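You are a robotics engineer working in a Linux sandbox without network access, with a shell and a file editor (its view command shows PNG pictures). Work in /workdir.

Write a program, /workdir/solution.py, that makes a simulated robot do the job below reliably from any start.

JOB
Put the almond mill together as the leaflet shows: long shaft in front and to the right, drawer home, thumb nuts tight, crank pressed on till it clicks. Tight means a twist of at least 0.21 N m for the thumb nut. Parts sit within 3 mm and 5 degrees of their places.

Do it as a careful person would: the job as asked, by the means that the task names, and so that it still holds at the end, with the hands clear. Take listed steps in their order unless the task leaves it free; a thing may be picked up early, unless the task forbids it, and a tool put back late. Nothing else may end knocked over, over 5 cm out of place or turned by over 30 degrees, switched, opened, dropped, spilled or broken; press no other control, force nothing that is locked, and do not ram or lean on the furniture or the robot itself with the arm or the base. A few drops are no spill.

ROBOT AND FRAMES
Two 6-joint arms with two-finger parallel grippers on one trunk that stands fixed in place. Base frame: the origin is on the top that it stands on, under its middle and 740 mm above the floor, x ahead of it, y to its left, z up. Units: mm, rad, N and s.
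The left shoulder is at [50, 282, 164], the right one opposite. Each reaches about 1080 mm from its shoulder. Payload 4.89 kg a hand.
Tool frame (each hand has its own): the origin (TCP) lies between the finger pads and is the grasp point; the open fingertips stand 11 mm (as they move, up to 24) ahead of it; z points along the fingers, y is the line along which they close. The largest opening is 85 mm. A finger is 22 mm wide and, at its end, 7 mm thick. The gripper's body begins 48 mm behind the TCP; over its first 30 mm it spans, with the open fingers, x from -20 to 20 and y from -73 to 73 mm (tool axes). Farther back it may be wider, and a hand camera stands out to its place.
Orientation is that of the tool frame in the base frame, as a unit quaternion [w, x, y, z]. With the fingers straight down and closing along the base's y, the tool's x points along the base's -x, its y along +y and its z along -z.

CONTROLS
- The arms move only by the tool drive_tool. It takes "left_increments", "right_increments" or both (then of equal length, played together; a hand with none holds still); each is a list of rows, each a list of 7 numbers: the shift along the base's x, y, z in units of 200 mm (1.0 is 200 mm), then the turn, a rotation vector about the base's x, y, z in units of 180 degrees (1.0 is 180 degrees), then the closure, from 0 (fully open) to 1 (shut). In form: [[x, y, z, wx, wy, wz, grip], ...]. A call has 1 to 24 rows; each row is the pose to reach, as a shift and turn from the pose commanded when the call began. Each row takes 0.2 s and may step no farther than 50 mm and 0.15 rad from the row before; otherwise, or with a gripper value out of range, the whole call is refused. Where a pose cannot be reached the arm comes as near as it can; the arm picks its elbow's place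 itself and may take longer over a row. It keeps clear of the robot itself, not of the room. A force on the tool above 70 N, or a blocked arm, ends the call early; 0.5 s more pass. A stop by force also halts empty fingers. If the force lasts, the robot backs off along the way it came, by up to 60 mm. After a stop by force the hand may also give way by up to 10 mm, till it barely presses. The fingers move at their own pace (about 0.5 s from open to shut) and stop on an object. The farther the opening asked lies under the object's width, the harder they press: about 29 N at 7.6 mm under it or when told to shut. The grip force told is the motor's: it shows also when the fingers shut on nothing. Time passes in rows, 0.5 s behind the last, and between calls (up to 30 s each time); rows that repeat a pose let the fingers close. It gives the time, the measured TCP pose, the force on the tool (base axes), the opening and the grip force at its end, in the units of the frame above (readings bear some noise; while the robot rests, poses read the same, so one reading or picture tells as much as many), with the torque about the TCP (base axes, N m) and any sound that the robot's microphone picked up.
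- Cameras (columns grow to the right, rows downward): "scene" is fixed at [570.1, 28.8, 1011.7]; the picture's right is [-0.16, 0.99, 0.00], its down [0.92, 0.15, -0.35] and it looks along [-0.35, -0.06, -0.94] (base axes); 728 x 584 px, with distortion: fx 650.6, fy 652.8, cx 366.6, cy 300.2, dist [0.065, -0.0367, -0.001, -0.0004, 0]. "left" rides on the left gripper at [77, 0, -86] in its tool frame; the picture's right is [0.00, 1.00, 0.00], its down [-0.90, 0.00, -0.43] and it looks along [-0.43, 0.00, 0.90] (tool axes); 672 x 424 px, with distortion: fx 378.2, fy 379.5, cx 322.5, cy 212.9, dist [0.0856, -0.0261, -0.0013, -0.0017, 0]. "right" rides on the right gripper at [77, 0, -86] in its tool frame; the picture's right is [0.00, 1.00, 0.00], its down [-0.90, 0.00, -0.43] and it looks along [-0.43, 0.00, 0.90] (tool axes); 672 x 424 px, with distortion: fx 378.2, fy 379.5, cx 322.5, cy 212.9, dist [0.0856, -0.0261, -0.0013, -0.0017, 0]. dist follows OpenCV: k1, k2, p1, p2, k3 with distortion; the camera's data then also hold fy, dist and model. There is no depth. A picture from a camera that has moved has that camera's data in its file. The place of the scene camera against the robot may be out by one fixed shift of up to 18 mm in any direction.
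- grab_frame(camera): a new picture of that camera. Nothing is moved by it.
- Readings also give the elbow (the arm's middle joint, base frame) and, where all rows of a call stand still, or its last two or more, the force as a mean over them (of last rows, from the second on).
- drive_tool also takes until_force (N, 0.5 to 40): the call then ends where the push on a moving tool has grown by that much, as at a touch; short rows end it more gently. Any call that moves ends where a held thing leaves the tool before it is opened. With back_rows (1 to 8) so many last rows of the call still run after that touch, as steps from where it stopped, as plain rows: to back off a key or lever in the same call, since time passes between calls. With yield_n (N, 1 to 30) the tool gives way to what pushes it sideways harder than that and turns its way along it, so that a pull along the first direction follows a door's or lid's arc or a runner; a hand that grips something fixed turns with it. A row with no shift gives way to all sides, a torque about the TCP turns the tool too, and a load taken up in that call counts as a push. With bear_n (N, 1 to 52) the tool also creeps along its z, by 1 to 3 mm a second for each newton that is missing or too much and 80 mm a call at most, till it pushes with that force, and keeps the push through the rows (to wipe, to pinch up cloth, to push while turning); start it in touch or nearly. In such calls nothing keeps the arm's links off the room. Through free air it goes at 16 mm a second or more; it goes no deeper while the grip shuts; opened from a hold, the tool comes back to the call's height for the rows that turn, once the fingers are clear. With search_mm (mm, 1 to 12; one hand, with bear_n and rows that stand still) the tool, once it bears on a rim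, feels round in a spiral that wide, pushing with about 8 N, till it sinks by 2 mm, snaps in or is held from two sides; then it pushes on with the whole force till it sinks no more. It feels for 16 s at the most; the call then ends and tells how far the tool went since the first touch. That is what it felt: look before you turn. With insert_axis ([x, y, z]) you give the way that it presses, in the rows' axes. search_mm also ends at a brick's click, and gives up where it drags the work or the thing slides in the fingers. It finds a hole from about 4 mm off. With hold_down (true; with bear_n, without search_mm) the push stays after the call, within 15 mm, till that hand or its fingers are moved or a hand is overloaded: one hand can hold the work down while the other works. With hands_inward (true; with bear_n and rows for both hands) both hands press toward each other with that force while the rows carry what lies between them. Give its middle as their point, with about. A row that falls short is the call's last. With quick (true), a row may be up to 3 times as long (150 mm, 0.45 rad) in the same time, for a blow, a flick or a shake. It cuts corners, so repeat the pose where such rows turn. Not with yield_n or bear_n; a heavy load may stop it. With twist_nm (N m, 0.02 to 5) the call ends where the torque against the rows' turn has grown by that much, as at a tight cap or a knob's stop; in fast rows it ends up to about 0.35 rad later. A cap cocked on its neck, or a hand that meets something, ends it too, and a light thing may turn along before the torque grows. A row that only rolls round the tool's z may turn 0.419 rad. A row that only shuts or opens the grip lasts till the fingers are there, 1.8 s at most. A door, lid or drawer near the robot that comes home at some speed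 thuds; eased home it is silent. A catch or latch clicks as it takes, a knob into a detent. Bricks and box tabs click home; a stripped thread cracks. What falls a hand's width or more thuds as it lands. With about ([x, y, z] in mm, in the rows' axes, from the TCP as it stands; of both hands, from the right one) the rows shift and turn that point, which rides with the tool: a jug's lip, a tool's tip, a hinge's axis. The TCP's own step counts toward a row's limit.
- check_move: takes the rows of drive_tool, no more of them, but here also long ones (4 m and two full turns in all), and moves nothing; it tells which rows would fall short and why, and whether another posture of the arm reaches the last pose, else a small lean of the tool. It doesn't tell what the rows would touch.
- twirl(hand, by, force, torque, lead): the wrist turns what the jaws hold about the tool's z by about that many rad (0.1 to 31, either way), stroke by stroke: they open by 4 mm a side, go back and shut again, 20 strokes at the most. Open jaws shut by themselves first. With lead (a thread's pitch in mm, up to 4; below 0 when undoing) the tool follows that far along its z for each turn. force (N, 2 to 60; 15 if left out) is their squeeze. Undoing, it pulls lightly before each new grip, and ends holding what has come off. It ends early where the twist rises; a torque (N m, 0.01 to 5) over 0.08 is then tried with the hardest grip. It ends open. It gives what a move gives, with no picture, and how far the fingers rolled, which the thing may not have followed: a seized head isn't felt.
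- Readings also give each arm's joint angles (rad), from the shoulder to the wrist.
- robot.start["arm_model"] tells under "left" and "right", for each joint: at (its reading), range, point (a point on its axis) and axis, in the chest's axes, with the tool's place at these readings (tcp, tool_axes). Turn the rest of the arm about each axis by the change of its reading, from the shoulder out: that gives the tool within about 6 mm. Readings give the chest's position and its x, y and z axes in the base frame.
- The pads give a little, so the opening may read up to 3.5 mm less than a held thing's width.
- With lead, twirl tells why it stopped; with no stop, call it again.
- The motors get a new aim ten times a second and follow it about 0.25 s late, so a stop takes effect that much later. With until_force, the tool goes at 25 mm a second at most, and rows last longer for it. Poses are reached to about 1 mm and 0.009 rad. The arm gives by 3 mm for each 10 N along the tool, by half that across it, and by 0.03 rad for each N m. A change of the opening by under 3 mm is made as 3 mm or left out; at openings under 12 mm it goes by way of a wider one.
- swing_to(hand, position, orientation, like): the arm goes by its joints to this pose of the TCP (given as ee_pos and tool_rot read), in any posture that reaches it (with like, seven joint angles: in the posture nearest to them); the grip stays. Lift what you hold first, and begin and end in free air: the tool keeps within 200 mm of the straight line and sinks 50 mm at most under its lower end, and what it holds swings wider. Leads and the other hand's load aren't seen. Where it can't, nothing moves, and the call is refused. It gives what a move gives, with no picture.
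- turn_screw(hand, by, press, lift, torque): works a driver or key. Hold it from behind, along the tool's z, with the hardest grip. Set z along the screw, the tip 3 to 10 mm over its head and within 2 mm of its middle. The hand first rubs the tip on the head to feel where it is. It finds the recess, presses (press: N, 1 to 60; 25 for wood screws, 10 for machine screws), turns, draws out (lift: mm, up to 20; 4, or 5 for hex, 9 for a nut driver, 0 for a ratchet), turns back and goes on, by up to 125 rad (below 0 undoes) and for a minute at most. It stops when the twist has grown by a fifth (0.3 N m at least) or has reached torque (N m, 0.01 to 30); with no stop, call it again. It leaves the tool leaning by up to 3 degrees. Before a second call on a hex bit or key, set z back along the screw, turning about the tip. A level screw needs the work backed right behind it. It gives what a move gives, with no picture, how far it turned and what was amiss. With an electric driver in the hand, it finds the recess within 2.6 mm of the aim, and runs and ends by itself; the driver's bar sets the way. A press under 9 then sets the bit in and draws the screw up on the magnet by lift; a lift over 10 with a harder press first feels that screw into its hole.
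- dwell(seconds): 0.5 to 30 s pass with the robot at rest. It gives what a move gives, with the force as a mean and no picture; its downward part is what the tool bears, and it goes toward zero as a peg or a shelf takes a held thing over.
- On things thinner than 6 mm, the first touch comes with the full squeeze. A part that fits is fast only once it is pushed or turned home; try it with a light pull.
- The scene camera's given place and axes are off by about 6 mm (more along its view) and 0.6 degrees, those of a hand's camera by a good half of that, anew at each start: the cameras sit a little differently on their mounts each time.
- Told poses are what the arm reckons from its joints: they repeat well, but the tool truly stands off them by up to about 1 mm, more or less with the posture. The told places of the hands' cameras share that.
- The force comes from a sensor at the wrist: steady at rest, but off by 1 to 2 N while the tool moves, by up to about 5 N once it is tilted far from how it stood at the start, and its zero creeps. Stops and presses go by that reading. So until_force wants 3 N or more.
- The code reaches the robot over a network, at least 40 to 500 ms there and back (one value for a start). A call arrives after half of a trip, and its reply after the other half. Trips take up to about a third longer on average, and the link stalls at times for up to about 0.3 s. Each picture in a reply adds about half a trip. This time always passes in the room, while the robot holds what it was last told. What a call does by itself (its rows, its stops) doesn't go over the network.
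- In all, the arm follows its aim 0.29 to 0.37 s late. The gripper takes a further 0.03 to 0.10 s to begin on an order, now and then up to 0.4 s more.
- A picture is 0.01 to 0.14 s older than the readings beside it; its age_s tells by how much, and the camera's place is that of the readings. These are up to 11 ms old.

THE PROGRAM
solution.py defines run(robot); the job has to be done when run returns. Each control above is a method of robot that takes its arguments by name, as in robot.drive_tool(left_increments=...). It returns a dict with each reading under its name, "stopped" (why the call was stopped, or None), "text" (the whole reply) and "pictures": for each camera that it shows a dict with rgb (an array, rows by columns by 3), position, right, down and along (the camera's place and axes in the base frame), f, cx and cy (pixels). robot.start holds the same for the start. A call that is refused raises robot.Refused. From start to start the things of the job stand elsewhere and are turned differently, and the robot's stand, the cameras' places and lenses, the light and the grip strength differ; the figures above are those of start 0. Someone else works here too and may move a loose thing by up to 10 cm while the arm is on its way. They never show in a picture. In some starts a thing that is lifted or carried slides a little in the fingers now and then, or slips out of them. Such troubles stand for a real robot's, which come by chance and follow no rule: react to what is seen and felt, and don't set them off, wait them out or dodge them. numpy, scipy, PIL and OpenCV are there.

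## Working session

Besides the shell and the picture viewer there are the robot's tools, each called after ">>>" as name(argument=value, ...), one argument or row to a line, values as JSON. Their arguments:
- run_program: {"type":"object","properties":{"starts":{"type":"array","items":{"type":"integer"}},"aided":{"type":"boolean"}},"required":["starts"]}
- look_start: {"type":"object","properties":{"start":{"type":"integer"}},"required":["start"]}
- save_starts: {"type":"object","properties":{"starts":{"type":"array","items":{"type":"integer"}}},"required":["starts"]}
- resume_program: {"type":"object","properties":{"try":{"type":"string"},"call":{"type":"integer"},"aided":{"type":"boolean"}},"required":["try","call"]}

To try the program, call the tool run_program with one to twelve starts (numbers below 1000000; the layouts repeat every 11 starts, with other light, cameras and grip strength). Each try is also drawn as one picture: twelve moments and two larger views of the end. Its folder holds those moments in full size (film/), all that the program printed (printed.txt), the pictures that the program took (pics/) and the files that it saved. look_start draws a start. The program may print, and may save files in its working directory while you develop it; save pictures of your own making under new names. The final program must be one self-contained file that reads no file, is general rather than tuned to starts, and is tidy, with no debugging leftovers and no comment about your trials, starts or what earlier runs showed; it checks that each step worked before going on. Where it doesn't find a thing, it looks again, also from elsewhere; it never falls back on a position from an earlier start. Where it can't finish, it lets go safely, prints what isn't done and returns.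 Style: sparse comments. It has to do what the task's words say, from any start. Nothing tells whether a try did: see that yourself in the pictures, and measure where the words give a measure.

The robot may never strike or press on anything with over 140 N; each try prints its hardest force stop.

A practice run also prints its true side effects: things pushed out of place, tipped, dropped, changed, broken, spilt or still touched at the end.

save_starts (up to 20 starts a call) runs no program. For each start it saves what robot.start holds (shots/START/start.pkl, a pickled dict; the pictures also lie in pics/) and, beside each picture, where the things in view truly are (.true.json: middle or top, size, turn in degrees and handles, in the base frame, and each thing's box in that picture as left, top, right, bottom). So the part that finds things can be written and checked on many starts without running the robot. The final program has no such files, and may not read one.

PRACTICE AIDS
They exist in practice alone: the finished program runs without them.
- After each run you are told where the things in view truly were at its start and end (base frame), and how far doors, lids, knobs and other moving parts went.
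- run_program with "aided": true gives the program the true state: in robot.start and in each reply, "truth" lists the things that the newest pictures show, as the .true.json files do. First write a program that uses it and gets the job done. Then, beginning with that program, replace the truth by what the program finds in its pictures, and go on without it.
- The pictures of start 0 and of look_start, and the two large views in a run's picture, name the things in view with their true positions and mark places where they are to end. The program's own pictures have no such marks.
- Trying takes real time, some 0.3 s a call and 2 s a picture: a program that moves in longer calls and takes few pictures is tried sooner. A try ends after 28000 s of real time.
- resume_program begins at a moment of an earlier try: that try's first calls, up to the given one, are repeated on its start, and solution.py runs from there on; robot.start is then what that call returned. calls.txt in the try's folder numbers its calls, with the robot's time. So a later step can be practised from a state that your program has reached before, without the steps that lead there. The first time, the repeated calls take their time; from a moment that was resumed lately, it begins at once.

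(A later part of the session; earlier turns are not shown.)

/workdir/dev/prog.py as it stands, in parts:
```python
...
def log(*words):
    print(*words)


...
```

View /tmp/rear.png

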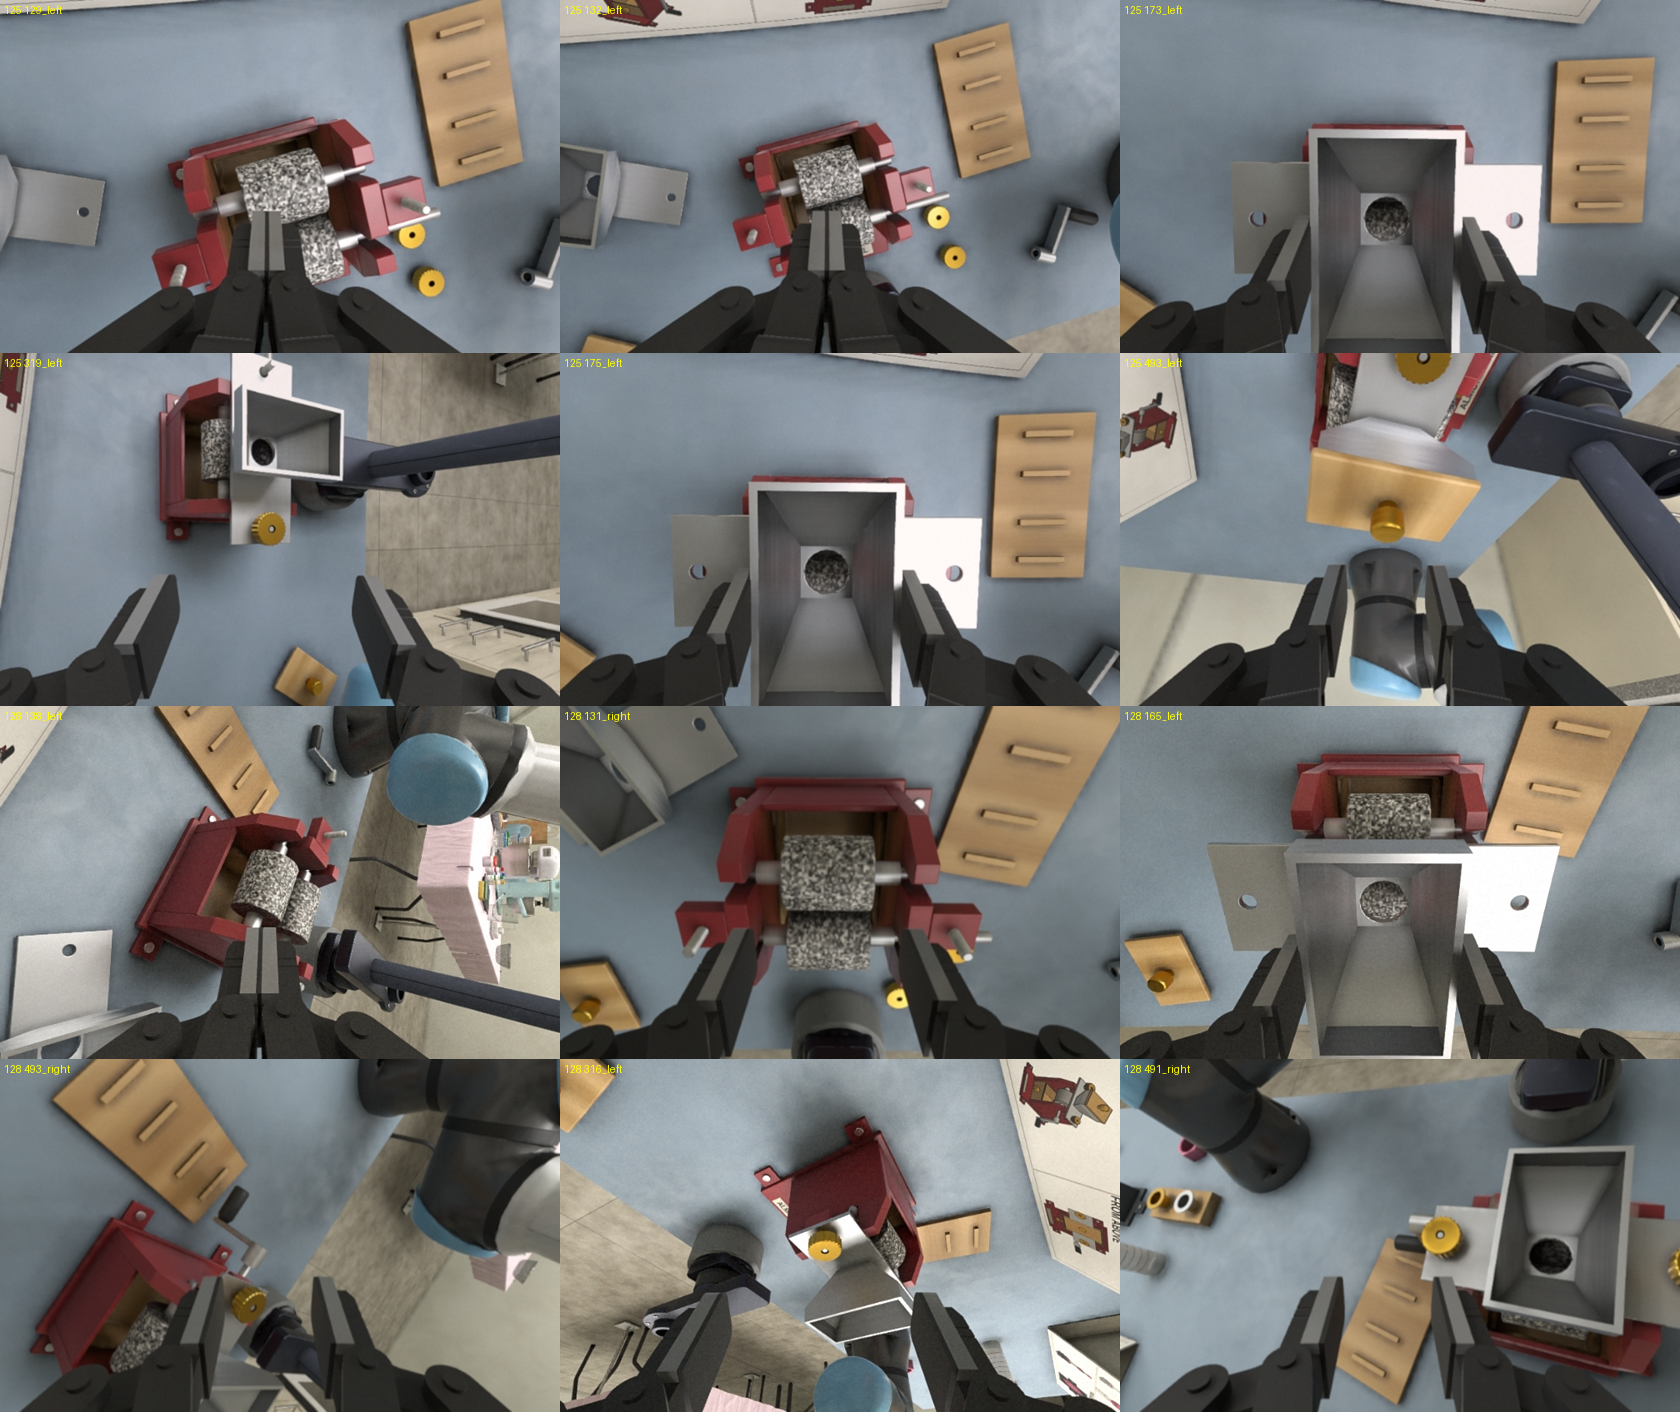

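```bash
cd /workdir && cmp solution.py runs/067_start134/solution.py && echo "same as run" && grep -n "^import\|^from" solution.py && grep -c "log(\|open(\|truth" solution.py; cat runs/067_start*/printed.txt | sed 's/the [a-z ]* slipped/a part slipped/' | sort | uniq -c
```

```text
same as run
6:from itertools import chain, combinations, islice, product
8:import cv2
9:import numpy as np
10:from scipy.ndimage import gaussian_filter, maximum_filter
11:from scipy.spatial import ConvexHull, cKDTree
12:from scipy.spatial.transform import Rotation
2
     12 The almond mill is together.
     10 Trying again: a part slipped out of the hand.
      1 Trying again: the fingers missed the crank.
      1 Trying again: the fingers missed the drawer.
      1 Trying again: the fingers missed the hopper.
      1 Trying again: the fingers missed the second nut.
      1 Trying again: the hand did not get round the hopper.
      2 Trying again: the left arm has no free way.
      1 Trying again: the left arm was held up: stopped in row 1 (left hand): the held thing left the tool; the commanded pose is now the measured one.
      1 Trying again: the lid does not go in.
```

```bash
cd /workdir && grep -n "log(\|open(\|truth" solution.py
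```

```text
527:        g = np.log(self.smooth + 20)
566:            g = np.log(self.smooth + 6)
```

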